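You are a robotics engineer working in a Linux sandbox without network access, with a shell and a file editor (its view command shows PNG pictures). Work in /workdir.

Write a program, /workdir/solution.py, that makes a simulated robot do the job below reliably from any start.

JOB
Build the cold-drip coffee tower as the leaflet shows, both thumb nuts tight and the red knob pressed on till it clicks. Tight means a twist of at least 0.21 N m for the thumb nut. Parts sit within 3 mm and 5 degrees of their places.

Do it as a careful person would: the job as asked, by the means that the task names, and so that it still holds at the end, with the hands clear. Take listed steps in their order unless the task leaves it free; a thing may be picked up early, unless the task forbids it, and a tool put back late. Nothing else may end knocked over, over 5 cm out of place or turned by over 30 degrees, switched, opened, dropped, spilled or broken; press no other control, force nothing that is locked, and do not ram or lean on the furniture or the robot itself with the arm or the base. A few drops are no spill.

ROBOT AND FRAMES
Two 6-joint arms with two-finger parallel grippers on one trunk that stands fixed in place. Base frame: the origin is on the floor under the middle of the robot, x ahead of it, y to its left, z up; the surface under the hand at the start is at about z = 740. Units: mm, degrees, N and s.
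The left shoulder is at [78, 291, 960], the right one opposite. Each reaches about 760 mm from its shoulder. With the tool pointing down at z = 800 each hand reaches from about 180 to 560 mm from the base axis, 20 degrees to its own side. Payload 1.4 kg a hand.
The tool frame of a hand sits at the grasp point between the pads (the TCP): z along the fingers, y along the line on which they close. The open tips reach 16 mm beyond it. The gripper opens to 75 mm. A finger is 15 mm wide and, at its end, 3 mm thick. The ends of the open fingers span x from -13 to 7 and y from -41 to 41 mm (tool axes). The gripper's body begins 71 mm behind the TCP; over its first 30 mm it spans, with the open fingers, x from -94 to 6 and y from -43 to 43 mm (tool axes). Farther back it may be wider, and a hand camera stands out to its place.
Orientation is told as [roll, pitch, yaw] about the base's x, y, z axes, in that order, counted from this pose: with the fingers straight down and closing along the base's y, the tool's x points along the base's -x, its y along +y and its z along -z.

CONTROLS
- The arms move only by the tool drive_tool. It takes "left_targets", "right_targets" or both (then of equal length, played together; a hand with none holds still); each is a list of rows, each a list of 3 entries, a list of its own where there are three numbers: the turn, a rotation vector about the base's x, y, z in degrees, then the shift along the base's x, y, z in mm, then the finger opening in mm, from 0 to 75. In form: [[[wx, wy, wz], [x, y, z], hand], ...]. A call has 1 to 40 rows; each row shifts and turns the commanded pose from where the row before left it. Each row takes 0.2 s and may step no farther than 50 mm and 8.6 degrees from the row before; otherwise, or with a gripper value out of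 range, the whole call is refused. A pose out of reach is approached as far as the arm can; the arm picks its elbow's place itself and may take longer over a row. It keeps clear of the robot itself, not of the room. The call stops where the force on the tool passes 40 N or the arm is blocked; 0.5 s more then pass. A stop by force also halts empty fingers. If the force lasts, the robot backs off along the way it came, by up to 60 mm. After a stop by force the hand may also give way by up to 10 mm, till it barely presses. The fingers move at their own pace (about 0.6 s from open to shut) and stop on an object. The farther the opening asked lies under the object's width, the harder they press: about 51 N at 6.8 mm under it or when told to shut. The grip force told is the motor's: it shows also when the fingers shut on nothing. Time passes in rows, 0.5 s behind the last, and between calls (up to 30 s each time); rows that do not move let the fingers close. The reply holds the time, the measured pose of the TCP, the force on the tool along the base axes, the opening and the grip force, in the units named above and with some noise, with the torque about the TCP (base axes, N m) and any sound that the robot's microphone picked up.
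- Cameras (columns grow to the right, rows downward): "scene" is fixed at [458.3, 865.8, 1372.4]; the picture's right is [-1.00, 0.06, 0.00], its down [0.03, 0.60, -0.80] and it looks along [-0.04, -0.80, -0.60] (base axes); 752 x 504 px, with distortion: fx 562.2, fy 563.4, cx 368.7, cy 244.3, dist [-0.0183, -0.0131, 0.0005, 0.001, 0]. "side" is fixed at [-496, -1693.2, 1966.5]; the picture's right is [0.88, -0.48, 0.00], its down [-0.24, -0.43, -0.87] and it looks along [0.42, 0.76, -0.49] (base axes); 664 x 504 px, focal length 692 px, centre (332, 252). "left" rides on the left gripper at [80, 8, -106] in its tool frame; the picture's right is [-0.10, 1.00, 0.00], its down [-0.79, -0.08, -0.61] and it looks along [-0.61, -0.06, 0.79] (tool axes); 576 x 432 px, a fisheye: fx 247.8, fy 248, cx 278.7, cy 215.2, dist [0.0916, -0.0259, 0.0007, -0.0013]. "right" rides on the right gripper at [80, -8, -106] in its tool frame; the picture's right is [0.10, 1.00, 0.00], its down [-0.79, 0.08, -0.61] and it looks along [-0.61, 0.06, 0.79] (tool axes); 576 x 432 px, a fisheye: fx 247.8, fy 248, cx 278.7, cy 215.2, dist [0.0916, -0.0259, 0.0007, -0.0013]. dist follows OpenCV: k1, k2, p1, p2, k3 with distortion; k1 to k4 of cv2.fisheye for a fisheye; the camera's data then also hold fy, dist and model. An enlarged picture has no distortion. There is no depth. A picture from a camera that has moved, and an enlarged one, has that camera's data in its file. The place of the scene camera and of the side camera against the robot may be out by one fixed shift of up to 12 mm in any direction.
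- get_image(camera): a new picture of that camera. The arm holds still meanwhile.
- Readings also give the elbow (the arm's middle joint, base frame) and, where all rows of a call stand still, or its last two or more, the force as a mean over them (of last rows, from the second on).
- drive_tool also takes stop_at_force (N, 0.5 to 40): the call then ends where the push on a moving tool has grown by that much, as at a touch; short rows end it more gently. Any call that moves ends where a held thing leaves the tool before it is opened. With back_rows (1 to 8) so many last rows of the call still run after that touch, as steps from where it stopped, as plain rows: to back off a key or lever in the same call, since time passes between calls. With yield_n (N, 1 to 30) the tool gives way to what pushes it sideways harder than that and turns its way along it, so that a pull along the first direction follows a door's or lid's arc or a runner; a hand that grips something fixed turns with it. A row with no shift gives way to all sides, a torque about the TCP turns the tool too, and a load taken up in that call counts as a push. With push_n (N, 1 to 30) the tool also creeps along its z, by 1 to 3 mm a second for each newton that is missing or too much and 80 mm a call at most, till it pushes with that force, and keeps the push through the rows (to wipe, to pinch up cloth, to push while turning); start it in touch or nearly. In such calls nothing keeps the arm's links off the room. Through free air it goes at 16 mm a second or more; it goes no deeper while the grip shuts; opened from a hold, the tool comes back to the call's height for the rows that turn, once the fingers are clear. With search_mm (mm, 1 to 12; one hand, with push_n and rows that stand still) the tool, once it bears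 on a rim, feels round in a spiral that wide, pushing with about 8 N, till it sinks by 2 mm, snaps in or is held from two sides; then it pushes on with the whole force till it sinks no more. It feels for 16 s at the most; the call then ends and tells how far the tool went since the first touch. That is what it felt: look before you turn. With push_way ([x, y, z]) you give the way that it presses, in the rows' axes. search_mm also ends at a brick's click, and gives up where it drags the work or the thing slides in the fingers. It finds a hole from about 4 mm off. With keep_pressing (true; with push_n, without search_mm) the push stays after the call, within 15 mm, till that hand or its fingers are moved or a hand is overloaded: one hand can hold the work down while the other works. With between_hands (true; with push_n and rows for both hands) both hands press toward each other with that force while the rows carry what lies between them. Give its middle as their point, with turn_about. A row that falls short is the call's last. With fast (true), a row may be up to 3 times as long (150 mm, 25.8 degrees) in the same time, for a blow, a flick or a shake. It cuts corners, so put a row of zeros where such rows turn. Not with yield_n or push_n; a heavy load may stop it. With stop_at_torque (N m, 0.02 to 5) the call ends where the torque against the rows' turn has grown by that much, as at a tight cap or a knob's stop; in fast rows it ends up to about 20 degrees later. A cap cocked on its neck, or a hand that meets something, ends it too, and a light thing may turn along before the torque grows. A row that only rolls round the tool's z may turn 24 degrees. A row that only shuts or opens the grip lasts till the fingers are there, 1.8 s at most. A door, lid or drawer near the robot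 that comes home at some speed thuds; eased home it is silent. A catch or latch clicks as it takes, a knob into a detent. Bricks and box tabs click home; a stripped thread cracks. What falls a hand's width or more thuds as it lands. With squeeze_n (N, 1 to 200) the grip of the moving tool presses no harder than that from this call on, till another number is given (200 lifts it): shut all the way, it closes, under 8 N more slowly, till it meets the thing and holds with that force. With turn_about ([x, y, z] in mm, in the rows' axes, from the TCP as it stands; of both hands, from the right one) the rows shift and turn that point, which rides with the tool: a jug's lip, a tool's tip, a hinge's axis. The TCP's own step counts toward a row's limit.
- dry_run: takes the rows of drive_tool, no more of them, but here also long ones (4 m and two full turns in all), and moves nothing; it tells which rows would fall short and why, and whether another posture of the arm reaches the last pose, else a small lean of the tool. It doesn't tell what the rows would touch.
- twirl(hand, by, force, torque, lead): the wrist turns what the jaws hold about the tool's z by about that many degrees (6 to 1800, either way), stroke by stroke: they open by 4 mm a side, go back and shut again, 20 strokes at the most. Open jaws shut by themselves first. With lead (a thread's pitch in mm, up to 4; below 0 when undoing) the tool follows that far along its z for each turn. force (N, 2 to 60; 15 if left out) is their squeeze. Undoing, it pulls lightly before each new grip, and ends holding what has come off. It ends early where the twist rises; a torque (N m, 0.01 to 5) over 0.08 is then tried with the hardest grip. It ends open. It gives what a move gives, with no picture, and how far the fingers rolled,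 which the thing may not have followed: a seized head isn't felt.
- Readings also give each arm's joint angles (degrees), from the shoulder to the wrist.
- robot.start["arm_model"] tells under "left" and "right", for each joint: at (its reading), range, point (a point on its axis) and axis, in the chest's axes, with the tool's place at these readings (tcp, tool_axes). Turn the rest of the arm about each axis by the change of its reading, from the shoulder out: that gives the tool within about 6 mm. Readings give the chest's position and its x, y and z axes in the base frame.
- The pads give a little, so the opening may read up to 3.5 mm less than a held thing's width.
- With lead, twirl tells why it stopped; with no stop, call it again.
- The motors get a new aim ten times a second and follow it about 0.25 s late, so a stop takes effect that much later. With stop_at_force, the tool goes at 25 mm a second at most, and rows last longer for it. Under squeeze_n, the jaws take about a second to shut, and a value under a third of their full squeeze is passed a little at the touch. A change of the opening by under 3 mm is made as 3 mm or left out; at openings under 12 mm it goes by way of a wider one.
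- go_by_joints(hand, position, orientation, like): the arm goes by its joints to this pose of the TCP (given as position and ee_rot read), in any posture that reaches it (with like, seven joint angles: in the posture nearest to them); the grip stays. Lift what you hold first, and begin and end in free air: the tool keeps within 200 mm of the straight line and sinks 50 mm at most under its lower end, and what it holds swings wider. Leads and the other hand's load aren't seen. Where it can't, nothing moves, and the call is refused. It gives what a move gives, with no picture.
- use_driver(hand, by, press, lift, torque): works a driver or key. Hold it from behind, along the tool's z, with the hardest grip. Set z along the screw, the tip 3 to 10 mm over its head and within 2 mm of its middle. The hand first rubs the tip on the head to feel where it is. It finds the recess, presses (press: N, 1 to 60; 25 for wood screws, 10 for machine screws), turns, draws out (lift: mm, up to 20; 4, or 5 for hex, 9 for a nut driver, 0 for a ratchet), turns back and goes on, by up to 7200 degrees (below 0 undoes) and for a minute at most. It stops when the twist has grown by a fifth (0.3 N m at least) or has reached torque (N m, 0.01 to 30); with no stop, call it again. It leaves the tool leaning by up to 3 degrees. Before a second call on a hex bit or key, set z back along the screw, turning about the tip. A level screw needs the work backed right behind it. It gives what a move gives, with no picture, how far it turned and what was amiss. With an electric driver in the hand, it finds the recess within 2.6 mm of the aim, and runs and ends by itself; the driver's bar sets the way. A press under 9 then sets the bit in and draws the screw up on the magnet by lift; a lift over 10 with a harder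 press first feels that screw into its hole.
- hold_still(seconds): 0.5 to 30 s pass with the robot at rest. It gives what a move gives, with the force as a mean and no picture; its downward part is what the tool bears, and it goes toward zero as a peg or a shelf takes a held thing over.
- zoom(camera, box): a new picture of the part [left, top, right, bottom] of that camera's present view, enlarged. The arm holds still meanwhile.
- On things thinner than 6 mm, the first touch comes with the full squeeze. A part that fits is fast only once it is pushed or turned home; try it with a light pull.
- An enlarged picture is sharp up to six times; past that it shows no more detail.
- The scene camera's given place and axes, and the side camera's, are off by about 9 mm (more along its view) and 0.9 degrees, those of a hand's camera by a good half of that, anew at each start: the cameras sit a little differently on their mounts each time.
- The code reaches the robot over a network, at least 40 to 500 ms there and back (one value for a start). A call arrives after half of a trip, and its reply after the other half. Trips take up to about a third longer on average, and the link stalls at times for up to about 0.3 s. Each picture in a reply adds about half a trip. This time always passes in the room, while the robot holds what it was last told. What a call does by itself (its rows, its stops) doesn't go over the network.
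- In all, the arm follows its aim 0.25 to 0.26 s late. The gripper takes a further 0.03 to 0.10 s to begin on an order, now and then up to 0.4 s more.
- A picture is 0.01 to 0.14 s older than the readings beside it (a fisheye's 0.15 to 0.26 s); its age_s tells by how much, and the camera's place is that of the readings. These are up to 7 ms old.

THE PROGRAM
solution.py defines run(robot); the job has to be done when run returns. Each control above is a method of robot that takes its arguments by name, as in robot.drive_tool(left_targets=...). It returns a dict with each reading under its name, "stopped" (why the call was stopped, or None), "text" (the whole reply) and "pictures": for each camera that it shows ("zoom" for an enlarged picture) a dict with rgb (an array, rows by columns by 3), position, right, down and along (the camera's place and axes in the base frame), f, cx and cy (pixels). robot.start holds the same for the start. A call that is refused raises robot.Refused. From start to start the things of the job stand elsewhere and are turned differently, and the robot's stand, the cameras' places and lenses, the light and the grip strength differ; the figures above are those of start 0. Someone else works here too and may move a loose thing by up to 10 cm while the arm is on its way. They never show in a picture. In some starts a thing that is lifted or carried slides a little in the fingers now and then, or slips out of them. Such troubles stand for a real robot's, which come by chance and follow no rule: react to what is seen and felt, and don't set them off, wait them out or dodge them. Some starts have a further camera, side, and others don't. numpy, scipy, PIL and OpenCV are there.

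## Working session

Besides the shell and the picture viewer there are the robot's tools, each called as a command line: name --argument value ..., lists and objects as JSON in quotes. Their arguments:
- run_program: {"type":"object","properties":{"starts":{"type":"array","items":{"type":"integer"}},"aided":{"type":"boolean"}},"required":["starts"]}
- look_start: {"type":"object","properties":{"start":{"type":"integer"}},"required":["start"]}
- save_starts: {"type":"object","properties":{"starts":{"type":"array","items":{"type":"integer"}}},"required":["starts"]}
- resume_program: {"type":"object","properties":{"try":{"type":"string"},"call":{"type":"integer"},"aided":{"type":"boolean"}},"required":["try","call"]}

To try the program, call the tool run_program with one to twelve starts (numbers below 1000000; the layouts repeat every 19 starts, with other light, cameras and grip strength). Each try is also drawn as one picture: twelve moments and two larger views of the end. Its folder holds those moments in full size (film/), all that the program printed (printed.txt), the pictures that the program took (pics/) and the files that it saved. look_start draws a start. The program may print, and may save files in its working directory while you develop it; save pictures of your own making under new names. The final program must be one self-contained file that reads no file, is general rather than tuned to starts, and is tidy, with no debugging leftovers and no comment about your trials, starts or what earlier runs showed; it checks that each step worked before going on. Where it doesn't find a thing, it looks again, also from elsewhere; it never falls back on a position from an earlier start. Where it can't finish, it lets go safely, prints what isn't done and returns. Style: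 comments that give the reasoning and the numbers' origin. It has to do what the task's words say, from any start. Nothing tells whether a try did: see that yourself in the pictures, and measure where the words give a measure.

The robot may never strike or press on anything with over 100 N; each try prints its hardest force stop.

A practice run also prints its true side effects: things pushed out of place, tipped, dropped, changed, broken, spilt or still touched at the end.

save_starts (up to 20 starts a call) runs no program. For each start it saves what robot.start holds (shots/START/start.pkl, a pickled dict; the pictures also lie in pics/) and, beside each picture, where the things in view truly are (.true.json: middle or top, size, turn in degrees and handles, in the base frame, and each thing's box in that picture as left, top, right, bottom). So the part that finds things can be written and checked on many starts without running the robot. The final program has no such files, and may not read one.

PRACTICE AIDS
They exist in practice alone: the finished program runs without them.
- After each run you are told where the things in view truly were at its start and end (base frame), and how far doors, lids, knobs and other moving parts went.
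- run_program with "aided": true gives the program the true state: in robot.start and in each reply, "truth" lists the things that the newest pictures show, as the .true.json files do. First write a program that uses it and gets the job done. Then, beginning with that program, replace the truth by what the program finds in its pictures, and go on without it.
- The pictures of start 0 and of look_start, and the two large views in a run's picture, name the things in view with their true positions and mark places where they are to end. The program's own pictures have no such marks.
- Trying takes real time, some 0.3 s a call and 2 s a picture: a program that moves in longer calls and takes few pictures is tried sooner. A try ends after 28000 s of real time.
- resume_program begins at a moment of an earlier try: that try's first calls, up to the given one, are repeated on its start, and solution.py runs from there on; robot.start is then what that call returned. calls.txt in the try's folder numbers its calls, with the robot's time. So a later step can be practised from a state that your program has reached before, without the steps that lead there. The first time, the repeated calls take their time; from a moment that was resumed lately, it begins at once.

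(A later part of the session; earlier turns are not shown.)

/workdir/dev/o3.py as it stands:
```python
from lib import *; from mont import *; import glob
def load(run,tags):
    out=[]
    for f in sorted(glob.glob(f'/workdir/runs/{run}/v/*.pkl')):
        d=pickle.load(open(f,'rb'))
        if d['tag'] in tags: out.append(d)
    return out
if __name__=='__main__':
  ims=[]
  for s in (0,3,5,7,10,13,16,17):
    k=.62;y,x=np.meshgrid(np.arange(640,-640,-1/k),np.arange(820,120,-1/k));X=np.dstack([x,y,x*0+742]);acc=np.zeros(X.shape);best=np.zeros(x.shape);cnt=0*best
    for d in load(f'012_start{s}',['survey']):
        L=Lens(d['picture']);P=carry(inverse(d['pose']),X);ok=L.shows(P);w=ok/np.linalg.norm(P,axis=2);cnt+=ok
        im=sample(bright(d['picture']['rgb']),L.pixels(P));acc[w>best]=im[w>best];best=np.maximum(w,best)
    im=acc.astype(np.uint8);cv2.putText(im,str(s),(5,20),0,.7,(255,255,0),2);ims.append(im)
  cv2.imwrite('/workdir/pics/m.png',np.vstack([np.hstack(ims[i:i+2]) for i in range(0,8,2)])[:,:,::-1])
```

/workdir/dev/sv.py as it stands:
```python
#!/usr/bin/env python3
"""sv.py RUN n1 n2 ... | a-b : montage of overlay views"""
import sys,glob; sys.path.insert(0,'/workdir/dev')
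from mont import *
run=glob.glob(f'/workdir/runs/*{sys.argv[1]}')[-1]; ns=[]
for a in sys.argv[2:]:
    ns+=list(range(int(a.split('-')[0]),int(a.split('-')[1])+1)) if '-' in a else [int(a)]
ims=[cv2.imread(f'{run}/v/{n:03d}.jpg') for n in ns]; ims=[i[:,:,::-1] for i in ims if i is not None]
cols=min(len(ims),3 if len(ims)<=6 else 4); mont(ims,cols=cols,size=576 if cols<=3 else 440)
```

```bash
cd /workdir && cat dev/src/60_room.py dev/hooks.py solution.py dev/sv.py dev/o3.py; cat runs/013_start0/log.txt
```

```text
# ---------------------------------------------------------------------------
# Keeping clear. The controller guards only the robot itself, so every move is
# checked against the things on the table.
# ---------------------------------------------------------------------------

class Room:
    """What one arm has to keep clear of, as things stand now."""

    MARGIN = 18     # a moving tool trails its aim and cuts corners by about a centimetre

    def __init__(self, arm, ignore=(), alone=False):
        self.arm, cell = arm, arm.cell
        self.hulls = cell.fixtures
        things = [body for body in cell.bodies.values() if body not in ignore and body.parent is not arm]
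        balls = [body.balls() for body in things] + [np.array([(0, 0, 0, 0)])]
        if not alone:
            balls.append(cell.other(arm).balls())
        self.balls = np.vstack(balls)

    def clearance(self, T, opening=None, load=None):
        """The least gap between the arm at T and anything else; load gives balls in tool axes."""
        opening = self.arm.opening if opening is None else opening
        links = self.arm.chain.balls(self.arm.chain.angles(T)[0])
        near = np.vstack([self.balls, links[:4]])
        near = np.c_[carry(inverse(T), near[:, :3]), near[:, 3]]
        near = near[np.linalg.norm(near[:, :3] - (0, 0, -50), axis=1) < 220 + near[:, 3]]
        gaps = [(hull.distance(near[:, :3] - (0, y, 0)) - near[:, 3]).min(initial=60)
                for hull, y in hand_solids(opening)]
        gaps.append(ball_gap(links[2:], self.balls))
        own = hand_balls(opening)
        if load is not None:
            gaps.append(ball_gap(load, near))
            own = np.vstack([own, load])
        own = np.vstack([np.c_[carry(T, own[:, :3]), own[:, 3]], links[5:]])
        gaps += [(hull.distance(own[:, :3]) - own[:, 3]).min() for hull in self.hulls]
        return min(*gaps, (own[:, 2] - own[:, 3]).min() - TABLE)

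    def rate(self, poses, opening=None, load=None):
        """The least clearance over these poses, or minus infinity if the arm cannot reach one."""
        if any(self.arm.leeway(self.arm.solve(T)) < 4 for T in poses):
            return -np.inf
        return min(self.clearance(T, opening, load) for T in poses)

    def route(self, goal):
        """Joint angles from here to the goal's, found on a road map that is checked only where used."""
        arm = self.arm
        load = arm.held.balls(arm.held.relative()) if arm.held else None
        ends = np.array([arm.angles, goal])
        weight = np.array([6, 5, 5, 4, 3, 2])       # about the mm that a degree of each joint moves the hand

        def spare(angles):
            """Clearance beyond what is asked, which is less than the margin only near a tight end."""
            asked = np.min(tight + 0.2 * np.linalg.norm((ends - angles) * weight, axis=1), initial=self.MARGIN)
            return self.clearance(arm.tool(angles), load=load) - asked

        def free(a, b):
            count = int(np.linalg.norm((b - a) * weight) / 15) + 2
            return all(spare(angles) > 0 for angles in chance.permutation(np.linspace(a, b, count)))

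        tight = np.array([self.clearance(arm.tool(angles), load=load) - 1.5 for angles in ends])
        chance = np.random.default_rng(0)
        nodes, checked = list(ends), {}
        lifts = [arm.solve(raised(arm.tool(angles), height)) for angles in ends for height in (40, 90, 160)]
        for count in (0, 0, 60, 200):
            guesses = [ends[0] + chance.random() * (ends[1] - ends[0]) + chance.normal((0, -12, 0, 0, 0, 0), 20)
                       for _ in range(count)] or lifts * bool(checked)
            nodes += [angles for angles in guesses if arm.leeway(angles) > 4 and spare(angles) > 0]
            cost = cdist(np.array(nodes) * weight, np.array(nodes) * weight) + 40
            for _ in range(80):
                for (i, j), passable in checked.items():
                    cost[i, j] = cost[j, i] = cost[i, j] if passable else np.inf
                length, before = dijkstra(cost, indices=1, return_predecessors=True)
                if np.isinf(length[0]):
                    break
                way = [0]
                while way[-1] != 1:
                    way.append(before[way[-1]])
                for i, j in itertools.pairwise(way):
                    if (i, j) not in checked:
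                        checked[i, j] = free(nodes[i], nodes[j])
                    if not checked[i, j]:
                        break
                else:
                    return [nodes[i] for i in way]
        return None


def ball_gap(these, those):
    return (cdist(these[:, :3], those[:, :3]) - these[:, 3:] - those[:, 3]).min(initial=60)


# ---------------------------------------------------------------------------
# The robot as a whole
# ---------------------------------------------------------------------------

class Cell:
    """The robot with its cameras, and what is known of the things round it."""

    def __init__(self, robot):
        self.robot, self.belief = robot, Belief()
        self.arms = [Arm(self, "left"), Arm(self, "right")]
        self.scene = Camera(self.belief, "scene", robot.start["pictures"]["scene"])
        self.bodies = {}
        # The robot's platform, mast and arm columns, with the 20 mm that its controller keeps from them.
        self.fixtures = [Hull(rectangle(-120, 180, -450, 450, 700, 870)), Hull(rectangle(-100, 0, -50, 50, 850, 1600))]
        self.fixtures += [Hull(np.vstack([ring(65, z) for z in (850, 1020)]) + (60, y, 0)) for y in (-300, 300)]

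    def other(self, arm):
        return self.arms[arm is self.arms[0]]

    def body(self, name):
        if name not in self.bodies:
            self.bodies[name] = Body(self.belief, name)
        return self.bodies[name]

    def call(self, control, **arguments):
        reply = getattr(self.robot, control)(**arguments)
        for arm in self.arms:
            arm.note(reply)
        return reply

    def drive(self, paths, rest=2, **options):
        """Take arms along lists of read poses. The wrist needs two still rows to come to rest."""
        count = max(map(len, paths.values())) + rest
        for first in range(0, count, 40):
            steps = range(first, min(first + 40, count))
            targets = {arm.side + "_targets": arm.rows([path[min(i, len(path) - 1)] for i in steps])
                       for arm, path in paths.items()}
            reply = self.call("drive_tool", **targets, **options)
            if reply["stopped"]:
                for arm in paths:
                    arm.trust()
                break
        return reply

    def travel(self, arm, T):
        """Take the arm to T round everything in the way. Returns False if there is no such way."""
        route = Room(arm).route(arm.solve(T))
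        if route is None:
            return False
        arm.trust()
        path = [arm.aim]
        for a, b in itertools.pairwise(route):
            fine = [arm.chain.tool(angles) for angles in np.linspace(a, b, int(np.abs(b - a).max()) + 2)]
            for here, following in itertools.pairwise(fine):
                distance, angle = gap(path[-1], following)
                if distance > 36 or angle > 7.5:
                    path.append(here)
            path.append(fine[-1])
        reply = self.drive({arm: path[1:]}, rest=3)
        if reply["stopped"]:
            raise Trouble(f"the {arm.side} arm was stopped on its way: {reply['stopped']}")
        return True

    def picture(self, camera, box=None):
        """A new view: the camera's whole picture, or a part of it enlarged."""
        if box is None:
            picture = self.robot.get_image(camera=camera.name)["pictures"][camera.name]
        else:
            picture = self.robot.zoom(camera=camera.name, box=box)["pictures"]["zoom"]
        if camera.parent:
            camera.parent.note_pose(camera_pose(picture) @ inverse(camera.rest))
        return View(camera, picture)

    def closeup(self, camera, points):
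        box = camera.box(points)
        return self.picture(camera, box) if box else None

    def hidden(self, points, camera, but=None):
        """Which points something hides from the camera. Solids are swollen, as their places are unsure."""
        eye = camera.pose()[:3, 3]
        solids = [(body.shape, body.pose(), 0.8) for body in self.bodies.values() if body is not but]
        solids.append((self.fixtures[0], np.eye(4), -10))
        hidden = np.zeros(len(points), bool)
        for arm in self.arms:
            T, foreign = arm.pose(), arm is not camera.parent
            solids += [(hull, T @ pose((0, y, 0)), 2 + 2 * foreign) for hull, y in hand_solids(arm.width, foreign)]
            if foreign:
                hidden |= balls_hide(arm.chain.balls(arm.chain.angles(T)[0]), points, eye)
        for solid, T, swell in solids:
            back = inverse(T)
            hidden |= solid.hides(carry(back, points), carry(back, eye), swell)
        return hidden

    def measure(self, view, body, least=0.55, most=5.0):
        """Fit the body in the view, and let the belief take the result if it is good and credible."""
        def seen(mean):
            return inverse(view.camera.pose(mean)) @ body.pose(mean)

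        T = seen(self.belief.mean)
        eye = inverse(T)[:3, 3]
        step = np.clip(5 * np.linalg.norm(eye) / view.lens.focal[0], 1, 4)      # points about 5 pixels apart
        points, ways = body.shape.edges(eye, step)
        keep = view.lens.shows(carry(T, points))
        keep[keep] = ~self.hidden(carry(body.pose(), points[keep]), view.camera, body)
        if keep.sum() < 15:
            return None
        slopes = self.belief.slopes(seen, np.union1d(view.camera.slots(), body.slots()))
        fit = view.fit(T, slopes @ self.belief.cov @ slopes.T, points[keep], ways[keep])
        if fit.quality < least or fit.surprise > most:
            return False
        self.belief.update(slopes, fit.information, fit.pull)
        return fit


def balls_hide(balls, points, eye):
    way = eye - points
    toward = balls[:, None, :3] - points
    share = np.clip((toward * way).sum(axis=2) / (way * way).sum(axis=1), 0, 1)
    return (np.linalg.norm(toward - share[..., None] * way, axis=2) < balls[:, 3:]).any(axis=0)


"""dev-only instrumentation"""
import lib, pickle, os, time, json, builtins
from lib import *
np.set_printoptions(precision=2,suppress=True,linewidth=200)
G=dict(n=0,calls=0,t=0,truth=None,views=[],save=True,t0=time.time(),raw=False)
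class Wrap:
    def __init__(s,robot): s._r=robot; s.start=robot.start; s.Refused=robot.Refused; G['truth']=robot.start.get('truth')
    def __getattr__(s,k):
        f=getattr(s._r,k)
        def g(**kw):
            r=f(**kw); G['calls']+=1; G['t']=r.get('t',G['t']); G['last']=r
            if r.get('truth'): G['truth']=r['truth']
            if r.get('stopped'): log('STOPPED',k,r['stopped'])
            for key in r:
                if 'sound' in key or 'hear' in key:
                    if r[key]: log('SOUND',key,r[key])
            if 'short' in r.get('text','') and k=='drive_tool': log('SHORT',r['text'][-300:])
            return r
        return g
def log(*a):
    with open("log.txt","a") as f: builtins.print(f"[{G['calls']} t{G['t']:.0f} r{time.time()-G['t0']:.0f}]",*a,file=f)
_vi=View.__init__
def vi(s,camera,picture):
    _vi(s,camera,picture); flush(); s.picture=picture; G['n']+=1; s.n=G['n']; s.marks=[]; s.notes=[]; G['view']=s; s.call=G['calls']
View.__init__=vi
def flush():
    v=G.pop('view',None)
    if v is None or not G['save']: return
    os.makedirs('v',exist_ok=True)
    im=(255*(v.picture['rgb']/255.)**.7).astype(np.uint8)
    for px,col in v.marks:
        for u,c in zip(px,col):
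            if np.abs(u).max()<3000: cv2.circle(im,(int(u[0]*8),int(u[1]*8)),6,c,-1,cv2.LINE_AA,3)
    if v.camera.parent: im=im[::-1,::-1].copy()
    for i,t in enumerate([f'{v.n} c{v.call} {v.camera.name}']+v.notes): cv2.putText(im,t,(4,16+16*i),0,.5,(255,255,0),1,cv2.LINE_AA)
    cv2.imwrite(f'v/{v.n:03d}.jpg',im[:,:,::-1],[1,88])
    if G['raw']:
        cell=G.get('cell')
        pickle.dump(dict(picture=v.picture,camera=v.camera.name,pose=v.camera.pose(),mount=v.camera.relative(),rest=v.camera.rest,truth=G['truth'],
            bodies={n:b.pose() for n,b in cell.bodies.items()},arms={a.side:(a.pose(),a.read,a.width) for a in cell.arms},tag=G.get('tag')),open(f'v/{v.n:03d}.pkl','wb'))
_fit=View.fit
def fit(s,T,cov,points,ways,*a,**k):
    f=_fit(s,T,cov,points,ways,*a,**k)
    tw=np.linalg.solve(f.information+np.linalg.inv(cov+1e-6*np.eye(6)),f.pull)
    px,n,sl=s.draw(nudged(T,tw),points,ways); off,sure=s.nearest_edges(px,n,1.)
    s.marks.append((px,[(0,255,0) if w>.5 else (255,0,255) for w in sure])); G['tw']=tw; G['np']=len(points); G['rms']=np.sqrt((sure*off**2).sum()/(sure.sum()+1e-6))
    return f
View.fit=fit
_m=Cell.measure
def measure(s,view,body,*a,**k):
    G['cell']=s; G['fit']=None
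    r=_m(s,view,body,*a,**k)
    f=G['fit']
    if r is not None and f is not None:
        t=f"{body.name} {'ok' if r else 'BAD'} q{f.quality:.2f} s{f.surprise:.1f} n{G['np']} rms{G['rms']:.2f} d{G['tw'][:3].round(1)} {G['tw'][3:].round(1)}"
        view.notes.append(t); 
        if G.get('verbose',1): log('  v',view.n,view.camera.name,t)
    return r
Cell.measure=measure
_f2=View.fit
def fit2(s,*a,**k): G['fit']=_f2(s,*a,**k); return G['fit']
View.fit=fit2
NAMES={'dripper base':'base','long spacer':'long','short spacer':'short','walnut shelf':'shelf','coffee carafe':'carafe','filter cup':'cup','mesh filter':'mesh','shower disc':'disc','seat collar':'collar','water reservoir':'reservoir','valve rod':'valve','reservoir lid':'lid','thumb nut':'nut','red knob':'knob'}
def truth_bodies(truth):
    out={}
    for t in truth:
        k=NAMES.get(t['name'])
        if k is None: continue
        n=k if k not in('long','short','shelf','nut') else f"{k} {1+sum(x.split()[0]==k for x in out)}"
        out[n]=t
    return out
def put_truth(cell,only=None,sig=1.0):
    for n,t in truth_bodies(G['truth']).items():
        if only and n not in only: continue
        b=cell.body(n); c=t['centre']; z=TABLE+(10 if b.kind in('long','short','valve') else 0)
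        b.put(None,upright(c[0],c[1],t['yaw'],z),[sig,sig,.2,.1,.1,sig])
import sys; sys.path.insert(0,'/workdir/dev')
from hooks import *
def run(robot):
    G['raw']=True
    robot=Wrap(robot); cell=Cell(robot); G['cell']=cell
    put_truth(cell,None,.5); base=cell.body('base')
    cell.body('knob').put(None,upright(476,25),[4,4,.2,.1,.1,1]);cell.body('nut 2').put(None,upright(518,380),[4,4,.2,.1,.1,1])
    cell.body('rack').put(None,upright(609,219,-67),[1,1,.2,.1,.1,1])
    cell.fixtures+=[Hull(np.array([(x,y,z) for y in(-900,10) for x,z in((550,740),(720,985),(760,985),(760,740))])),Hull(rectangle(750,800,-900,900,740,1500)),Hull(rectangle(250,600,-900,-490,740,850))]
    cell.drive({a:between(a.aim,pose(np.r_[a.read[:2,3],1050],attitude(0,18)),25,6) for a in cell.arms})
< truncated lines 299-420 >
...t lid ok q0.99 s2.7 n27 rms0.43 d[-0.7 -0.8 -0.4] [-0.2  0.1  0. ]
[21 t28 r28]   v 11 left disc BAD q0.50 s1.4 n70 rms0.63 d[ 0.  -0.3 -0.5] [-0.1  0.  -0. ]
[21 t28 r28]   v 11 left collar ok q0.91 s0.8 n150 rms0.38 d[ 0.3  0.1 -0.2] [0.  0.  0.1]
[22 t28 r29]   v 12 left base ok q0.62 s3.2 n89 rms0.74 d[-0.6 -0.5  0.3] [-0. -0. -0.]
[22 t28 r29] portrait 12 base 5 left
[24 t32 r33]   v 13 left base ok q0.82 s2.6 n442 rms0.59 d[ 0.4  0.6 -1. ] [-0.2 -0.1 -0.3]
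[24 t32 r33]   v 13 left lid ok q0.75 s2.7 n125 rms0.62 d[-0.1  0.2 -1.1] [-0.1 -0.1 -0.1]
[24 t32 r33]   v 13 left disc BAD q0.40 s2.2 n96 rms0.77 d[-0.1  0.1  1. ] [ 0.2 -0.1  0. ]
[24 t32 r33]   v 13 left collar ok q0.62 s0.4 n118 rms0.62 d[-0.2 -0.2  0.1] [-0. -0. -0.]
[25 t32 r34]   v 14 left base ok q0.53 s1.9 n902 rms0.83 d[-0.2  0.   0.3] [ 0.  0. -0.]
[25 t32 r34] portrait 14 base 22 left
[27 t38 r38]   v 15 left base ok q0.79 s2.5 n409 rms0.57 d[ 1.4 -1.8  2. ] [-0.2 -0.5  0.3]
[27 t38 r38]   v 15 left lid ok q0.94 s3.5 n134 rms0.52 d[1.5 1.5 0.6] [ 0.  -0.  -0.6]
[27 t38 r38]   v 15 left disc ok q0.85 s2.1 n139 rms0.49 d[-0.  -0.1 -0.8] [-0.1  0.  -0. ]
[27 t38 r38]   v 15 left collar ok q0.92 s1.6 n151 rms0.51 d[-0.1 -0.  -0.5] [ 0.1 -0.  -0. ]
[27 t38 r38]   v 15 left shelf 1 ok q0.91 s1.0 n213 rms0.38 d[-0.1  0.2  0.5] [ 0.1  0.1 -0. ]
[28 t38 r39]   v 16 left base ok q0.40 s1.9 n734 rms0.80 d[-0.   0.2  0.1] [ 0.  0. -0.]
[28 t38 r39] portrait 16 base 65 left
[31 t46 r46]   v 17 right base ok q0.70 s2.3 n381 rms0.66 d[-0.1 -5.8  5.3] [0.3 0.8 0.4]
[31 t46 r46]   v 17 right lid BAD q0.86 s5.5 n163 rms0.60 d[ 2.5 -2.9 -2.3] [-0.1 -0.4 -0.2]
[31 t46 r46]   v 17 right disc ok q0.65 s2.5 n49 rms0.77 d[-1.3  0.3 -2.4] [-0.1  0.3 -0. ]
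[31 t46 r46]   v 17 right shelf 1 BAD q0.73 s5.3 n213 rms0.70 d[-0.5  1.9 -3.4] [-0.5 -0.4 -0.3]
[31 t46 r46]   v 17 right shelf 2 BAD q0.66 s6.0 n172 rms0.75 d[ 2.8 -3.1 -3.4] [-0.4  0.2 -0.5]
[32 t46 r47]   v 18 right base ok q0.70 s2.3 n302 rms0.75 d[0.2 0.2 0.2] [0.  0.  0.1]
[32 t46 r47] portrait 18 base 22 right
[35 t55 r54]   v 19 left base ok q0.78 s1.6 n402 rms0.61 d[ 0.5 -0.2 -0.8] [ 0.   0.  -0.3]
[35 t55 r54]   v 19 left lid ok q0.77 s1.8 n85 rms0.55 d[-0.8 -0.3 -0.2] [-0.   0.1  0.1]
[35 t55 r54]   v 19 left disc BAD q0.50 s3.7 n92 rms0.72 d[ 1.5 -0.6  1.7] [ 0.3 -0.2 -0.3]
[35 t55 r54]   v 19 left collar ok q0.69 s1.4 n103 rms0.59 d[ 0.5  0.6 -0.7] [0.1 0.1 0.1]
[36 t55 r55]   v 20 left base ok q0.53 s0.7 n746 rms0.76 d[-0.1  0.  -0. ] [ 0.  0. -0.]
[36 t55 r55] portrait 20 base 22 left
[38 t62 r61]   v 21 left base ok q0.82 s1.8 n440 rms0.58 d[-0.  -3.  -2.3] [-0.4  0.  -0.2]
[38 t62 r61]   v 21 left lid ok q0.70 s3.2 n98 rms0.54 d[-0.5 -0.7 -1.1] [-0.2 -0.1 -0. ]
[38 t62 r61]   v 21 left disc BAD q0.53 s1.4 n132 rms0.67 d[-0.4  0.4 -0.1] [-0.  -0.   0.1]
[38 t62 r61]   v 21 left collar ok q0.73 s0.9 n148 rms0.51 d[0.4 0.1 0.1] [-0.   0.   0.1]
[39 t62 r63]   v 22 left base ok q0.65 s1.4 n529 rms0.75 d[ 0.  -0.   0.2] [ 0.  0. -0.]
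[39 t62 r63] portrait 22 base 15 left
[41 t65 r66]   v 23 left base ok q0.78 s1.4 n481 rms0.68 d[-0.4 -0.7  0.5] [-0.  -0.  -0.1]
[41 t65 r66]   v 23 left lid ok q0.89 s1.0 n140 rms0.57 d[-0.2 -0.2 -0.5] [-0.  0. -0.]
[41 t65 r66]   v 23 left disc ok q0.65 s1.1 n97 rms0.64 d[ 0.2 -0.3 -0.2] [ 0.  -0.  -0.1]
[41 t65 r66]   v 23 left collar ok q0.89 s0.4 n148 rms0.40 d[0.1 0.  0. ] [-0.  0.  0.]
[41 t65 r66]   v 23 left shelf 1 BAD q0.91 s5.4 n35 rms0.44 d[ 1.1  0.1 -2.8] [-0.2 -0.2 -0. ]
[42 t65 r67]   v 24 left base ok q0.59 s1.7 n548 rms0.81 d[-0.3  0.   0.4] [ 0.  0. -0.]
[42 t65 r67] portrait 24 base 35 left
[44 t68 r71]   v 25 left base ok q0.76 s1.9 n460 rms0.70 d[-0.4 -1.2  1.6] [-0.  -0.1  0.1]
[44 t68 r71]   v 25 left lid ok q0.94 s1.2 n134 rms0.53 d[-0.3 -0.4 -0.7] [-0.  -0.   0.1]
[44 t68 r71]   v 25 left disc ok q0.78 s1.3 n139 rms0.50 d[ 0.1 -0.2 -0.3] [ 0.   0.  -0.1]
[44 t68 r71]   v 25 left collar ok q0.93 s1.2 n151 rms0.50 d[ 0.1  0.  -0.3] [ 0. -0.  0.]
[44 t68 r71]   v 25 left shelf 1 ok q0.93 s1.6 n213 rms0.39 d[ 0.2  0.5 -1. ] [-0.  -0.1 -0. ]
[45 t68 r73]   v 26 left base ok q0.58 s2.1 n513 rms0.78 d[-0.1  0.1  0.1] [ 0. -0. -0.]
[45 t68 r73] portrait 26 base 55 left
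[47 t74 r79]   v 27 left base ok q0.83 s3.4 n414 rms0.56 d[-1.2  1.4 -0.2] [-0.6 -0.4  0.7]
[47 t74 r79]   v 27 left lid ok q0.75 s2.0 n111 rms0.61 d[ 0.3  0.5 -0.3] [-0.   0.  -0.2]
[47 t74 r79]   v 27 left disc BAD q0.37 s2.3 n124 rms0.78 d[-0.4  0.2 -1. ] [-0.2  0.1  0.1]
[47 t74 r79]   v 27 left collar ok q0.57 s2.6 n92 rms0.78 d[-0.1  0.2 -1.3] [0.2 0.2 0. ]
[48 t74 r82]   v 28 left carafe ok q0.61 s1.5 n288 rms0.64 d[ 0.4 -0.4 -0.4] [-0.1 -0.  -0. ]
[48 t74 r82] portrait 28 carafe 14 left
[50 t78 r86]   v 29 left base ok q0.82 s2.7 n370 rms0.63 d[-0.9 -0.9 -0.3] [-0.3 -0.3  0.4]
[50 t78 r86]   v 29 left lid ok q0.90 s4.7 n143 rms0.59 d[1.6 1.8 0.3] [ 0.  -0.1 -0.6]
[50 t78 r86]   v 29 left disc ok q0.81 s0.6 n110 rms0.57 d[ 0.2 -0.2  0. ] [ 0. -0. -0.]
[50 t78 r86]   v 29 left collar ok q0.82 s1.5 n51 rms0.59 d[0.2 0.  0.3] [-0. -0.  0.]
[51 t78 r87]   v 30 left carafe ok q0.71 s1.9 n256 rms0.60 d[-0.2 -0.9 -0. ] [-0.  0.  0.]
[51 t78 r87] portrait 30 carafe 60 left
[53 t82 r92]   v 31 left disc ok q0.72 s3.6 n131 rms0.45 d[ 8.5 -0.6  7.1] [ 0.5 -1.  -0.4]
[53 t82 r92]   v 31 left collar ok q0.84 s1.3 n148 rms0.51 d[ 0.2 -0.2  0.3] [-0.2  0.   0. ]
[54 t82 r93]   v 32 left cup ok q0.76 s5.8 n284 rms0.69 d[ 0.1 -0.3  2.1] [-0.4 -0.2  0.1]
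[54 t82 r93] portrait 32 cup 14 left
[57 t94 r104]   v 33 right base ok q0.79 s2.5 n286 rms0.66 d[ 3.6 -1.7 -5.6] [-0.3 -0.6  0.2]
[57 t94 r104]   v 33 right lid ok q0.83 s3.7 n143 rms0.66 d[ 1.9 -0.6 -0.3] [ 0.3 -0.2 -0.4]
[57 t94 r104]   v 33 right disc ok q0.78 s1.9 n87 rms0.72 d[0.5 0.1 1.5] [ 0.2 -0.1  0. ]
[57 t94 r104]   v 33 right collar ok q0.87 s3.5 n158 rms0.79 d[0.3 0.2 0.8] [-0.1 -0.1  0.1]
[58 t94 r106]   v 34 right cup ok q0.77 s3.3 n254 rms0.92 d[-1.6 -0.3 -0.3] [-0. -0. -0.]
[58 t94 r106] portrait 34 cup 60 right
[60 t98 r112]   v 35 right base ok q0.75 s0.8 n394 rms0.63 d[ 0.8  0.9 -0.3] [ 0.2 -0.1 -0. ]
[60 t98 r112]   v 35 right lid ok q0.75 s2.0 n130 rms0.73 d[ 1.  -0.2 -0.3] [ 0.  -0.2 -0.1]
[60 t98 r112]   v 35 right disc ok q0.68 s0.9 n128 rms0.67 d[-0.3  0.1  0.1] [ 0.1 -0.   0. ]
[60 t98 r112]   v 35 right collar ok q0.85 s1.0 n32 rms0.57 d[ 0.1  0.2 -0.1] [ 0. -0.  0.]
[60 t98 r112]   v 35 right shelf 1 ok q0.69 s2.6 n175 rms0.66 d[-0.2  1.2 -1.1] [-0.  -0.1 -0.2]
[60 t98 r112]   v 35 right shelf 2 ok q0.63 s0.3 n71 rms0.75 d[0.  0.  0.1] [ 0.  0. -0.]
[61 t98 r114]   v 36 right reservoir ok q0.89 s2.0 n280 rms0.66 d[-0.6  0.3 -0.2] [-0.1  0.1  0. ]
[61 t98 r114] portrait 36 reservoir 14 right
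[63 t102 r119]   v 37 right base ok q0.82 s3.9 n504 rms0.58 d[-1.3 -3.2 -0.1] [-0.5  0.3  0.7]
[63 t102 r119]   v 37 right lid ok q0.89 s2.7 n128 rms0.47 d[0.8 0.5 0.1] [ 0.1 -0.1 -0.3]
[63 t102 r119]   v 37 right disc ok q0.72 s4.3 n135 rms0.65 d[ 1.3 -0.4  2.5] [ 0.1 -0.3 -0.2]
[63 t102 r119]   v 37 right collar ok q0.83 s3.0 n158 rms0.75 d[-0.7 -0.3  0.6] [-0.1 -0.  -0.1]
[63 t102 r119]   v 37 right shelf 1 ok q0.84 s2.5 n178 rms0.63 d[-0.1  0.2 -1.7] [-0.  -0.2 -0.1]
[63 t102 r119]   v 37 right shelf 2 ok q0.81 s1.8 n153 rms0.59 d[-0.2  0.1 -0.5] [-0.   0.1 -0.1]
[64 t102 r121]   v 38 right reservoir ok q0.71 s1.4 n228 rms0.89 d[ 0.3  0.  -0. ] [-0.  0.  0.]
[64 t102 r121] portrait 38 reservoir 60 right
[67 t113 r131]   v 39 left collar ok q0.81 s2.7 n67 rms0.65 d[-2.7 -7.   6.7] [-0.9 -0.3 -0.6]
[68 t113 r132]   v 40 left mesh ok q0.86 s3.0 n360 rms0.65 d[1.7 1.4 1.1] [-0.3 -0.6  0.1]
[68 t113 r132] portrait 40 mesh 14 left
[72 t126 r143]   v 41 right base ok q0.73 s2.5 n312 rms0.67 d[-1.9  2.5  2. ] [ 0.6 -0.1  0.4]
[72 t126 r143]   v 41 right lid ok q0.84 s3.1 n140 rms0.68 d[ 0.9 -1.  -1. ] [ 0.1 -0.2 -0.2]
[72 t126 r143]   v 41 right disc ok q0.85 s2.3 n49 rms0.68 d[ 0.8 -0.7  1.5] [ 0.1 -0.2 -0.1]
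[72 t126 r143]   v 41 right collar ok q0.87 s3.1 n149 rms0.67 d[-0.5 -0.4  1.1] [-0.1 -0.  -0. ]
[73 t126 r145]   v 42 right mesh ok q0.76 s3.0 n345 rms0.92 d[-1.   0.8  0.3] [-0.  -0.1  0. ]
[73 t126 r145] portrait 42 mesh 60 right
[75 t130 r149]   v 43 right disc ok q0.62 s2.2 n146 rms0.59 d[ 1.6 -2.1 -3.7] [-0.8 -0.3 -0.1]
[75 t130 r149]   v 43 right collar ok q0.69 s0.9 n164 rms0.64 d[ 0.3  0.2 -0.3] [ 0.1  0.  -0. ]
[76 t130 r150]   v 44 right disc ok q0.83 s3.3 n475 rms0.87 d[-0.2  0.   0.3] [-0.1  0.  -0.1]
[76 t130 r150] portrait 44 disc 14 right
[78 t134 r154]   v 45 right disc ok q0.85 s2.1 n143 rms0.54 d[ 1.9 -1.9 -0.3] [-0.3 -0.2 -0.1]
[78 t134 r154]   v 45 right collar ok q0.77 s1.1 n169 rms0.62 d[-0.3  0.1 -0.1] [ 0.1  0.  -0.1]
[79 t134 r155]   v 46 right disc ok q0.93 s3.3 n475 rms0.90 d[-0.2 -0.2  0.4] [-0.  0. -0.]
[79 t134 r155] portrait 46 disc 60 right
[81 t139 r159]   v 47 right disc ok q0.76 s1.6 n185 rms0.49 d[ 0.1 -1.2 -0.5] [-0.4 -0.4  0.3]
[81 t139 r159]   v 47 right collar ok q0.73 s1.6 n168 rms0.65 d[-0.7  0.1  0.3] [-0.1 -0.  -0.2]
[82 t139 r160]   v 48 right collar ok q0.80 s2.5 n575 rms0.84 d[ 0.1 -0.   0.2] [-0.2  0.   0. ]
[82 t139 r160] portrait 48 collar 14 right
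[84 t144 r163]   v 49 right disc ok q0.84 s1.4 n139 rms0.61 d[ 2.  -1.4 -1.2] [-0.3 -0.2 -0. ]
[84 t144 r163]   v 49 right collar ok q0.78 s0.5 n177 rms0.65 d[-0.2 -0.1  0.2] [-0.   0.  -0.1]
[85 t144 r164]   v 50 right collar ok q0.89 s2.6 n626 rms0.72 d[ 0.2  0.2 -0.2] [-0.1 -0.   0. ]
[85 t144 r164] portrait 50 collar 60 right
[87 t149 r169]   v 51 right base ok q0.77 s2.5 n370 rms0.64 d[-0.3 -0.2  2.2] [-0.3  0.6 -0. ]
[87 t149 r169]   v 51 right lid ok q0.65 s1.9 n145 rms0.71 d[ 0.4 -0.7 -0.5] [-0.1 -0.   0.1]
[87 t149 r169]   v 51 right shelf 1 BAD q0.33 s2.8 n103 rms0.60 d[ 0.5 -0.  -1.6] [ 0.  -0.2  0. ]
[87 t149 r169]   v 51 right shelf 2 ok q0.82 s1.3 n177 rms0.69 d[-0.4  0.  -0.6] [-0.   0.2  0. ]
[88 t149 r170]   v 52 right lid ok q0.66 s3.4 n494 rms1.04 d[0.  0.3 0.3] [ 0.1  0.  -0.1]
[88 t149 r170] portrait 52 lid 14 right
[91 t160 r178]   v 53 left base ok q0.72 s1.5 n73 rms0.55 d[0.6 0.4 0. ] [ 0.2 -0.3  0.4]
[91 t160 r178]   v 53 left lid ok q0.85 s1.9 n143 rms0.56 d[0.4 0.5 0.8] [ 0.1 -0.1 -0.1]
[92 t160 r179]   v 54 left lid ok q0.80 s3.0 n498 rms0.82 d[-0.2 -0.   0.2] [0.  0.  0.1]
[92 t160 r179] portrait 54 lid 60 left
[94 t168 r185]   v 55 left base ok q0.73 s3.2 n410 rms0.67 d[-3.   1.1 -3.3] [ 0.4  0.2 -0.1]
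[94 t168 r185]   v 55 left lid BAD q0.47 s4.7 n65 rms0.89 d[ 0.1 -1.6 -1.3] [-0.5 -0.1 -0. ]
[94 t168 r185]   v 55 left disc BAD q0.55 s5.0 n127 rms0.56 d[0.2 1.  2.9] [ 0.3 -0.3  0. ]
[94 t168 r185]   v 55 left collar BAD q0.82 s8.7 n102 rms0.43 d[ 1.3 -0.7  6. ] [-0.7 -0.2  0.1]
[95 t168 r186]   v 56 left knob ok q0.66 s1.7 n136 rms1.02 d[-4.   2.  -0.5] [-0.1  0.2  0.1]
[95 t168 r186] portrait 56 knob 14 left
[97 t174 r191]   v 57 left base ok q0.78 s1.7 n160 rms0.53 d[ 1.6 -2.3 -0.2] [-0.3 -0.1  0.1]
[97 t174 r191]   v 57 left disc BAD q0.55 s3.1 n51 rms0.62 d[-0.4  1.  -2.2] [0.1 0.4 0.2]
[97 t174 r191]   v 57 left collar ok q0.87 s1.8 n28 rms0.51 d[-0.6 -0.3 -1.3] [ 0.2 -0.  -0.1]
[98 t174 r192]   v 58 left knob ok q0.98 s2.4 n134 rms0.49 d[-1.1 -0.7 -0.5] [-0.   0.1  0. ]
[98 t174 r192] portrait 58 knob 60 left
[100 t182 r199]   v 59 left shelf 1 ok q0.84 s3.9 n323 rms0.53 d[-3.2 -1.1 -3.1] [-0.5  0.4  0.2]
[101 t182 r200]   v 60 left nut 2 ok q0.88 s1.9 n177 rms0.85 d[-6.6  0.5  0.2] [ 0.  -0.1  0. ]
[101 t182 r200] portrait 60 nut 2 14 left
[103 t187 r205]   v 61 left shelf 1 ok q0.79 s2.3 n106 rms0.67 d[ 0.9 -2.1 -1.7] [-0.5  0.1  0.5]
[104 t187 r206]   v 62 left nut 2 ok q0.97 s2.3 n173 rms0.67 d[ 0.4 -0.8  0. ] [ 0.   0.  -0.2]
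[104 t187 r206] portrait 62 nut 2 60 left
[107 t200 r216]   v 63 right shelf 1 ok q0.89 s3.8 n213 rms0.55 d[-8.2 -4.7  7.4] [0.  1.1 0.4]
[107 t200 r217]   v 63 right shelf 2 ok q0.69 s3.8 n66 rms0.84 d[-0.9  1.2  3.2] [ 0.7  0.1 -0.1]
[108 t200 r218]   v 64 right shelf 1 ok q0.85 s1.4 n452 rms0.59 d[ 0.1 -0.1  0.1] [ 0.  -0.1 -0.1]
[108 t200 r218] portrait 64 shelf 1 14 right
[110 t205 r223]   v 65 left shelf 1 ok q0.89 s1.8 n105 rms0.46 d[ 0.4 -3.  -1.5] [-0.5  0.  -0.3]
[111 t205 r224]   v 66 left shelf 1 ok q0.92 s3.3 n204 rms0.59 d[-0.5  0.4 -0.4] [0.1 0.1 0. ]
[111 t205 r224] portrait 66 shelf 1 60 left
[112 t211 r229] SHORT ght_grip_width: 75.1
right_grip_force: 0.1
right_joint angles: [60.9, 69.5, 0.0, 52.7, 0.2, 93.7, -3.3]
right_elbow: [189.9, -66.0, 1053.1]
left joints allow a turn about the tool's z of: [0.0, -110.0]
chest position: [-0.1, 0.1, 959.9]
chest axes: [[1.0, 0.0, 0.0], [0.0, 1.0, 0.0], [0.0, 0.0, 1.0]]
[114 t211 r232]   v 68 left long 1 ok q0.94 s2.5 n190 rms0.60 d[-0.3  1.3 -1.3] [-0.   0.1  0. ]
[114 t211 r232] portrait 68 long 1 14 left
[116 t220 r239]   v 69 left base ok q0.83 s2.2 n315 rms0.53 d[-2.3 -2.1 -0.6] [-0.4  0.2  0.2]
[116 t220 r239]   v 69 left lid ok q0.84 s1.2 n45 rms0.53 d[-0.2 -0.6  0.1] [-0.   0.   0.1]
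[116 t220 r239]   v 69 left shelf 1 BAD q0.85 s7.9 n143 rms0.48 d[-0.   4.2 -2.6] [ 0.4 -0.5 -0.5]
[117 t220 r240]   v 70 left long 1 ok q0.82 s4.1 n188 rms0.70 d[ 1.6  2.6 -0.2] [ 0.1 -0.2 -0.3]
[117 t220 r240] portrait 70 long 1 60 left
[118 t225 r245] SHORT 
right_grip_width: 75.1
right_grip_force: 0.1
right_joint angles: [61.0, 70.3, 0.0, 53.1, 5.9, 93.4, -3.3]
right_elbow: [190.0, -65.0, 1049.0]
left joints allow a turn about the tool's z of: [0.0, 0.0]
chest position: [-0.1, 0.1, 959.9]
chest axes: [[1.0, 0.0, 0.0], [0.0, 1.0, 0.0], [0.0, 0.0, 1.0]]
[119 t225 r246]   v 71 left disc ok q0.71 s2.3 n37 rms0.51 d[-2.1  7.9  3.3] [ 0.6 -0.   0.5]
[120 t225 r247] portrait 72 short 2 14 left
[120 t225 r247] no vantage short 2 60
[123 t228 r253]   v 74 left valve ok q0.85 s2.9 n146 rms0.26 d[ 3.8 -2.3 -0. ] [-0.1 -0.2 -0.2]
[123 t228 r253] portrait 74 valve 14 left
[123 t228 r253] no vantage valve 60
[123 t228 r259] no vantage shelf 1 50
[125 t243 r271]   v 75 left shelf 1 ok q0.92 s2.8 n148 rms0.51 d[ 0.5 -2.7 -2.9] [-0.6  0.  -0.2]
[126 t243 r272]   v 76 left shelf 1 ok q0.95 s1.1 n284 rms0.59 d[-0.1  0.3 -0.2] [ 0.1 -0.   0. ]
[126 t243 r272] portrait 76 shelf 1 50 left
[130 t262 r285]   v 77 right shelf 1 ok q0.78 s1.4 n174 rms0.77 d[-0.7 -3.1 -0.5] [-0.  -0.1  0.3]
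[131 t262 r286]   v 78 right valve ok q0.82 s0.4 n77 rms0.51 d[-0.4 -0.  -0.4] [-0.   0.1 -0. ]
[131 t262 r286] portrait 78 valve 25 right
[135 t272 r297]   v 80 left valve ok q0.83 s0.8 n107 rms0.59 d[-0.2  0.  -1. ] [-0.1  0.   0. ]
[135 t272 r297] portrait 80 valve 15 left
[141 t285 r309]   v 82 left base ok q0.82 s1.3 n497 rms0.55 d[-2.   0.5 -0.7] [ 0.1  0.2 -0.2]
[142 t285 r311] hand 83
[142 t285 r311] no hand pose -70 10
[145 t290 r316]   v 84 right base ok q0.57 s0.3 n22 rms0.70 d[-0.5  1.4  0.7] [0.2 0.  0. ]
[146 t290 r317]   v 85 left base ok q0.65 s1.0 n26 rms0.77 d[-1.1 -2.2 -1.5] [-0.3  0.2 -0.1]
[147 t290 r318] hand 86
[151 t298 r326]   v 88 left base ok q0.64 s2.2 n60 rms0.60 d[-2.7  6.4  1. ] [0.6 0.2 0.3]
[152 t298 r327] hand 89
```

```bash
cd /workdir && cat solution.py | tail -50; cat dev/sv.py dev/mont.py | head -60; cat dev/mock.py; grep -E "portrait|hand " runs/013_start0/log.txt | cut -d']' -f2 | tr '\n' ';'
```

```text
    park={a:pose((300,a.sign*340,1060),attitude(0,30)) for a in cell.arms}
    for x,y,z,h,t in [(280,170,1030,-15,8),(390,150,1060,0,20),(300,330,1060,-45,30)]:
        for a in cell.arms:
            cell.travel(a,pose((x,a.sign*y,z),attitude(a.sign*h,t)))
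            G['tag']='fish';v=cell.picture(a.camera);cell.measure(v,base,most=7)
            for n in('lid','disc','collar','shelf 1','shelf 2'): cell.measure(v,cell.body(n))
    jobs=[('base',(60,0,215),14,[10,45]),('base',(-60,0,215),14,[5]),('base',(0,0,14),45,[22,65]),('base',(75,40,10),28,[22]),('base',(-75,-40,10),28,[22]),('base',(0,0,100),125,[15,35,55])]
    for n in('carafe','cup','reservoir','mesh','disc','collar','lid','knob','nut 2','shelf 1','long 1','short 2','valve'):
        s=cell.body(n).shape;jobs.append((n,(0,0,s.height/2),max(s.radius,s.height/2)+4,[14,60]))
    jobs+=[('shelf 1',(60,0,12),22,[50]),('shelf 1',(0,0,12),28,[50]),('valve',(0,0,15),22,[25]),('valve',(0,0,90),14,[15])]
    last=None
    for n,p,rad,dips in jobs:
        b=cell.body(n);X=carry(b.pose(),p)
        for dip0 in dips:
            best=[]
            for a in cell.arms:
                room=Room(a,alone=True)
                for dip,dh,dist in itertools.product((dip0,dip0+6,dip0+14),(0,-25,25,-50,50,-75,75),(max(165,rad*2.2),215+rad,290+rad)):
                    T=a.vantage(X,a.bearing(X)+dh,dip,dist)
                    c=room.rate([T])
                    if c>14:
                        eye=(T@a.camera.relative())[:3,3];P=X+rad*.6*np.vstack([ring(1,0),[(0,0,1),(0,0,-.5)]]);P[:,2]=np.maximum(P[:,2],742)
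                        hid=np.zeros(len(P),bool)
                        for o in cell.bodies.values():
                            if o is not b: B=inverse(o.pose());hid|=balls_hide(o.balls()+(0,0,0,2),P,eye)
                        best.append((dip-dip0+abs(dh)/25+dist/20+30*hid.mean(),a,T))
            for _,a,T in sorted(best,key=lambda e:e[0])[:3]:
                o=cell.other(a)
                if gap(o.pose(),park[o])[0]>30: cell.travel(o,park[o])
                if cell.travel(a,T):
                    G['tag']='fish';v=cell.picture(a.camera);cell.measure(v,base)
                    for m in('lid','disc','collar','shelf 1','shelf 2'): cell.measure(v,cell.body(m))
                    flush()
                    G['tag']=n;v=cell.closeup(a.camera,X+rad*np.vstack([np.eye(3),-np.eye(3)]))
                    if v: cell.measure(v,b,least=.3,most=8);log('portrait',v.n,n,dip0,a.side);flush()
                    break
            else: log('no vantage',n,dip0)
    # the hands as seen by each other
    L,R=cell.arms
    for a in cell.arms: cell.travel(a,park[a])
    for a,o in((L,R),):
        for op,hd,tl in((60,-10,30),(60,-70,10),(20,30,60),(60,-75,75)):
            T=pose((330,170,1090),attitude(hd,tl));a.opening=op
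            if Room(a).rate([T])<10 or not cell.travel(a,T): log('no hand pose',hd,tl);continue
            X=carry(a.pose(),(0,0,-60))
            for dip in(5,15):
                V=o.vantage(X,88,dip,400)
                if Room(o).rate([V])>10 and cell.travel(o,V): break
            G['tag']='fish';cell.measure(cell.picture(o.camera),base);cell.measure(cell.picture(a.camera),base);flush()
            G['tag']='hand';v=cell.closeup(o.camera,carry(a.pose(),hand_balls(op)[:,:3]));log('hand',v.n);flush()
#!/usr/bin/env python3
"""sv.py RUN n1 n2 ... | a-b : montage of overlay views"""
import sys,glob; sys.path.insert(0,'/workdir/dev')
from mont import *
run=glob.glob(f'/workdir/runs/*{sys.argv[1]}')[-1]; ns=[]
for a in sys.argv[2:]:
    ns+=list(range(int(a.split('-')[0]),int(a.split('-')[1])+1)) if '-' in a else [int(a)]
ims=[cv2.imread(f'{run}/v/{n:03d}.jpg') for n in ns]; ims=[i[:,:,::-1] for i in ims if i is not None]
cols=min(len(ims),3 if len(ims)<=6 else 4); mont(ims,cols=cols,size=576 if cols<=3 else 440)
import cv2,pickle,sys,numpy as np
def mont(ims,cols=4,size=480,out='/workdir/pics/m.png',tags=None):
    o=[]
    for i,im in enumerate(ims):
        k=size/max(im.shape[:2]); t=np.zeros((size,size,3),np.uint8); r=cv2.resize(im,None,fx=k,fy=k,interpolation=cv2.INTER_AREA)[:size,:size]; t[:r.shape[0],:r.shape[1]]=r
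        if tags: cv2.putText(t,str(tags[i]),(4,16),0,.5,(255,255,0),1)
        o.append(t)
    while len(o)%cols:o.append(o[0]*0)
    cv2.imwrite(out,np.vstack([np.hstack(o[i:i+cols]) for i in range(0,len(o),cols)])[:,:,::-1])
def bright(im,g=.7): return (255*(im/255.)**g).astype(np.uint8)
def scat(x,y,c=None,title='',yl=1.2,W=240,H=170):
    im=np.full((H,W,3),255,np.uint8);x=np.array(x,float);lo,hi=x.min(),x.max()+1e-6
    cv2.line(im,(0,H//2),(W,H//2),(180,180,180))
    for i in range(len(x)):
        k=0 if c is None else c[i]; cv2.circle(im,(int(10+(x[i]-lo)/(hi-lo)*(W-20)),int(H/2-y[i]/yl*H/2)),3,(int(127-127*k),60,int(127+127*k)),-1)
    cv2.putText(im,f'{title} [{lo:.1f},{hi:.1f}]',(2,12),0,.4,(0,0,0));cv2.rectangle(im,(0,0),(W-1,H-1),(0,0,0));return im
"""kinematic stand-in for the robot (no physics, blank pictures)"""
import pickle,json,sys,os,glob,runpy
sys.path.insert(0,'/workdir/dev')
from lib import *
from scipy.spatial.transform import Rotation as Rot
class Mock:
    class Refused(Exception): pass
    def __init__(s,n):
        s.start=pickle.load(open(f'/workdir/shots/{n}/start.pkl','rb'));s.t=0
        s.start['truth']=json.load(open(f'/workdir/shots/{n}/pics/000_scene.true.json'))['things']
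        for c in('left','right','side'):
            for t in json.load(open(f'/workdir/shots/{n}/pics/000_{c}.true.json'))['things']:
                if t['centre'] not in [u['centre'] for u in s.start['truth']]: s.start['truth'].append(t)
        s.T={k:Chain(s.start['arm_model'][k],s.start['chest position']).start for k in('left','right')};s.w=dict(left=75,right=75)
        s.M={k:inverse(s.T[k])@camera_pose(s.start['pictures'][k]) for k in s.T}
    def reply(s):
        r=dict(t=s.t,stopped=None,text='')
        for k,T in s.T.items():
            r.update({k+'_position':T[:3,3].round(1),k+'_ee_rot':Rot.from_matrix(T[:3,:3]@DOWN).as_euler('xyz',degrees=True).round(1),k+'_grip_width':s.w[k],k+'_contact_force':[0,0,0],k+'_torque':[0,0,0],k+'_grip_force':0})
        return r
    def drive_tool(s,**kw):
        for k in s.T:
            rows=kw.get(k+'_targets',[]);assert len(rows)<=40
            for w,d,g in rows:
                assert np.linalg.norm(w)<=8.6 and np.linalg.norm(d)<=50 and 0<=g<=75,(w,d,g)
                s.T[k]=pose(s.T[k][:3,3]+d,rot(w)@s.T[k][:3,:3]);s.w[k]=g
        s.t+=.2*len(kw.get('left_targets') or kw['right_targets'])+.6
        return s.reply()
    def get_image(s,camera):
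        p=dict(s.start['pictures'][camera])
        if camera in s.T:
            C=s.T[camera]@s.M[camera];p.update(position=C[:3,3],right=C[:3,0],down=C[:3,1],along=C[:3,2])
        return dict(pictures={camera:p})
    def zoom(s,camera,box): return dict(pictures=dict(zoom=s.get_image(camera)['pictures'][camera]))
if __name__=='__main__':
    os.makedirs("/tmp/mock",exist_ok=True);os.chdir("/tmp/mock");open("log.txt","w");Cell.measure=lambda *a,**k:Fit(0,0,1,0)
    runpy.run_path('/workdir/solution.py')['run'](Mock(int(sys.argv[1])))
 portrait 8 base 10 left; portrait 10 base 45 left; portrait 12 base 5 left; portrait 14 base 22 left; portrait 16 base 65 left; portrait 18 base 22 right; portrait 20 base 22 left; portrait 22 base 15 left; portrait 24 base 35 left; portrait 26 base 55 left; portrait 28 carafe 14 left; portrait 30 carafe 60 left; portrait 32 cup 14 left; portrait 34 cup 60 right; portrait 36 reservoir 14 right; portrait 38 reservoir 60 right; portrait 40 mesh 14 left; portrait 42 mesh 60 right; portrait 44 disc 14 right; portrait 46 disc 60 right; portrait 48 collar 14 right; portrait 50 collar 60 right; portrait 52 lid 14 right; portrait 54 lid 60 left; portrait 56 knob 14 left; portrait 58 knob 60 left; portrait 60 nut 2 14 left; portrait 62 nut 2 60 left; portrait 64 shelf 1 14 right; portrait 66 shelf 1 60 left; portrait 68 long 1 14 left; portrait 70 long 1 60 left; portrait 72 short 2 14 left; portrait 74 valve 14 left; portrait 76 shelf 1 50 left; portrait 78 valve 25 right; portrait 80 valve 15 left; hand 83; no hand pose -70 10; hand 86; hand 89;
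```

```bash
cd /workdir && python3 dev/sv.py 013_start0 8 10 12 14 16 18 20 22 24 26 28 30
```

```text
(no output)
```

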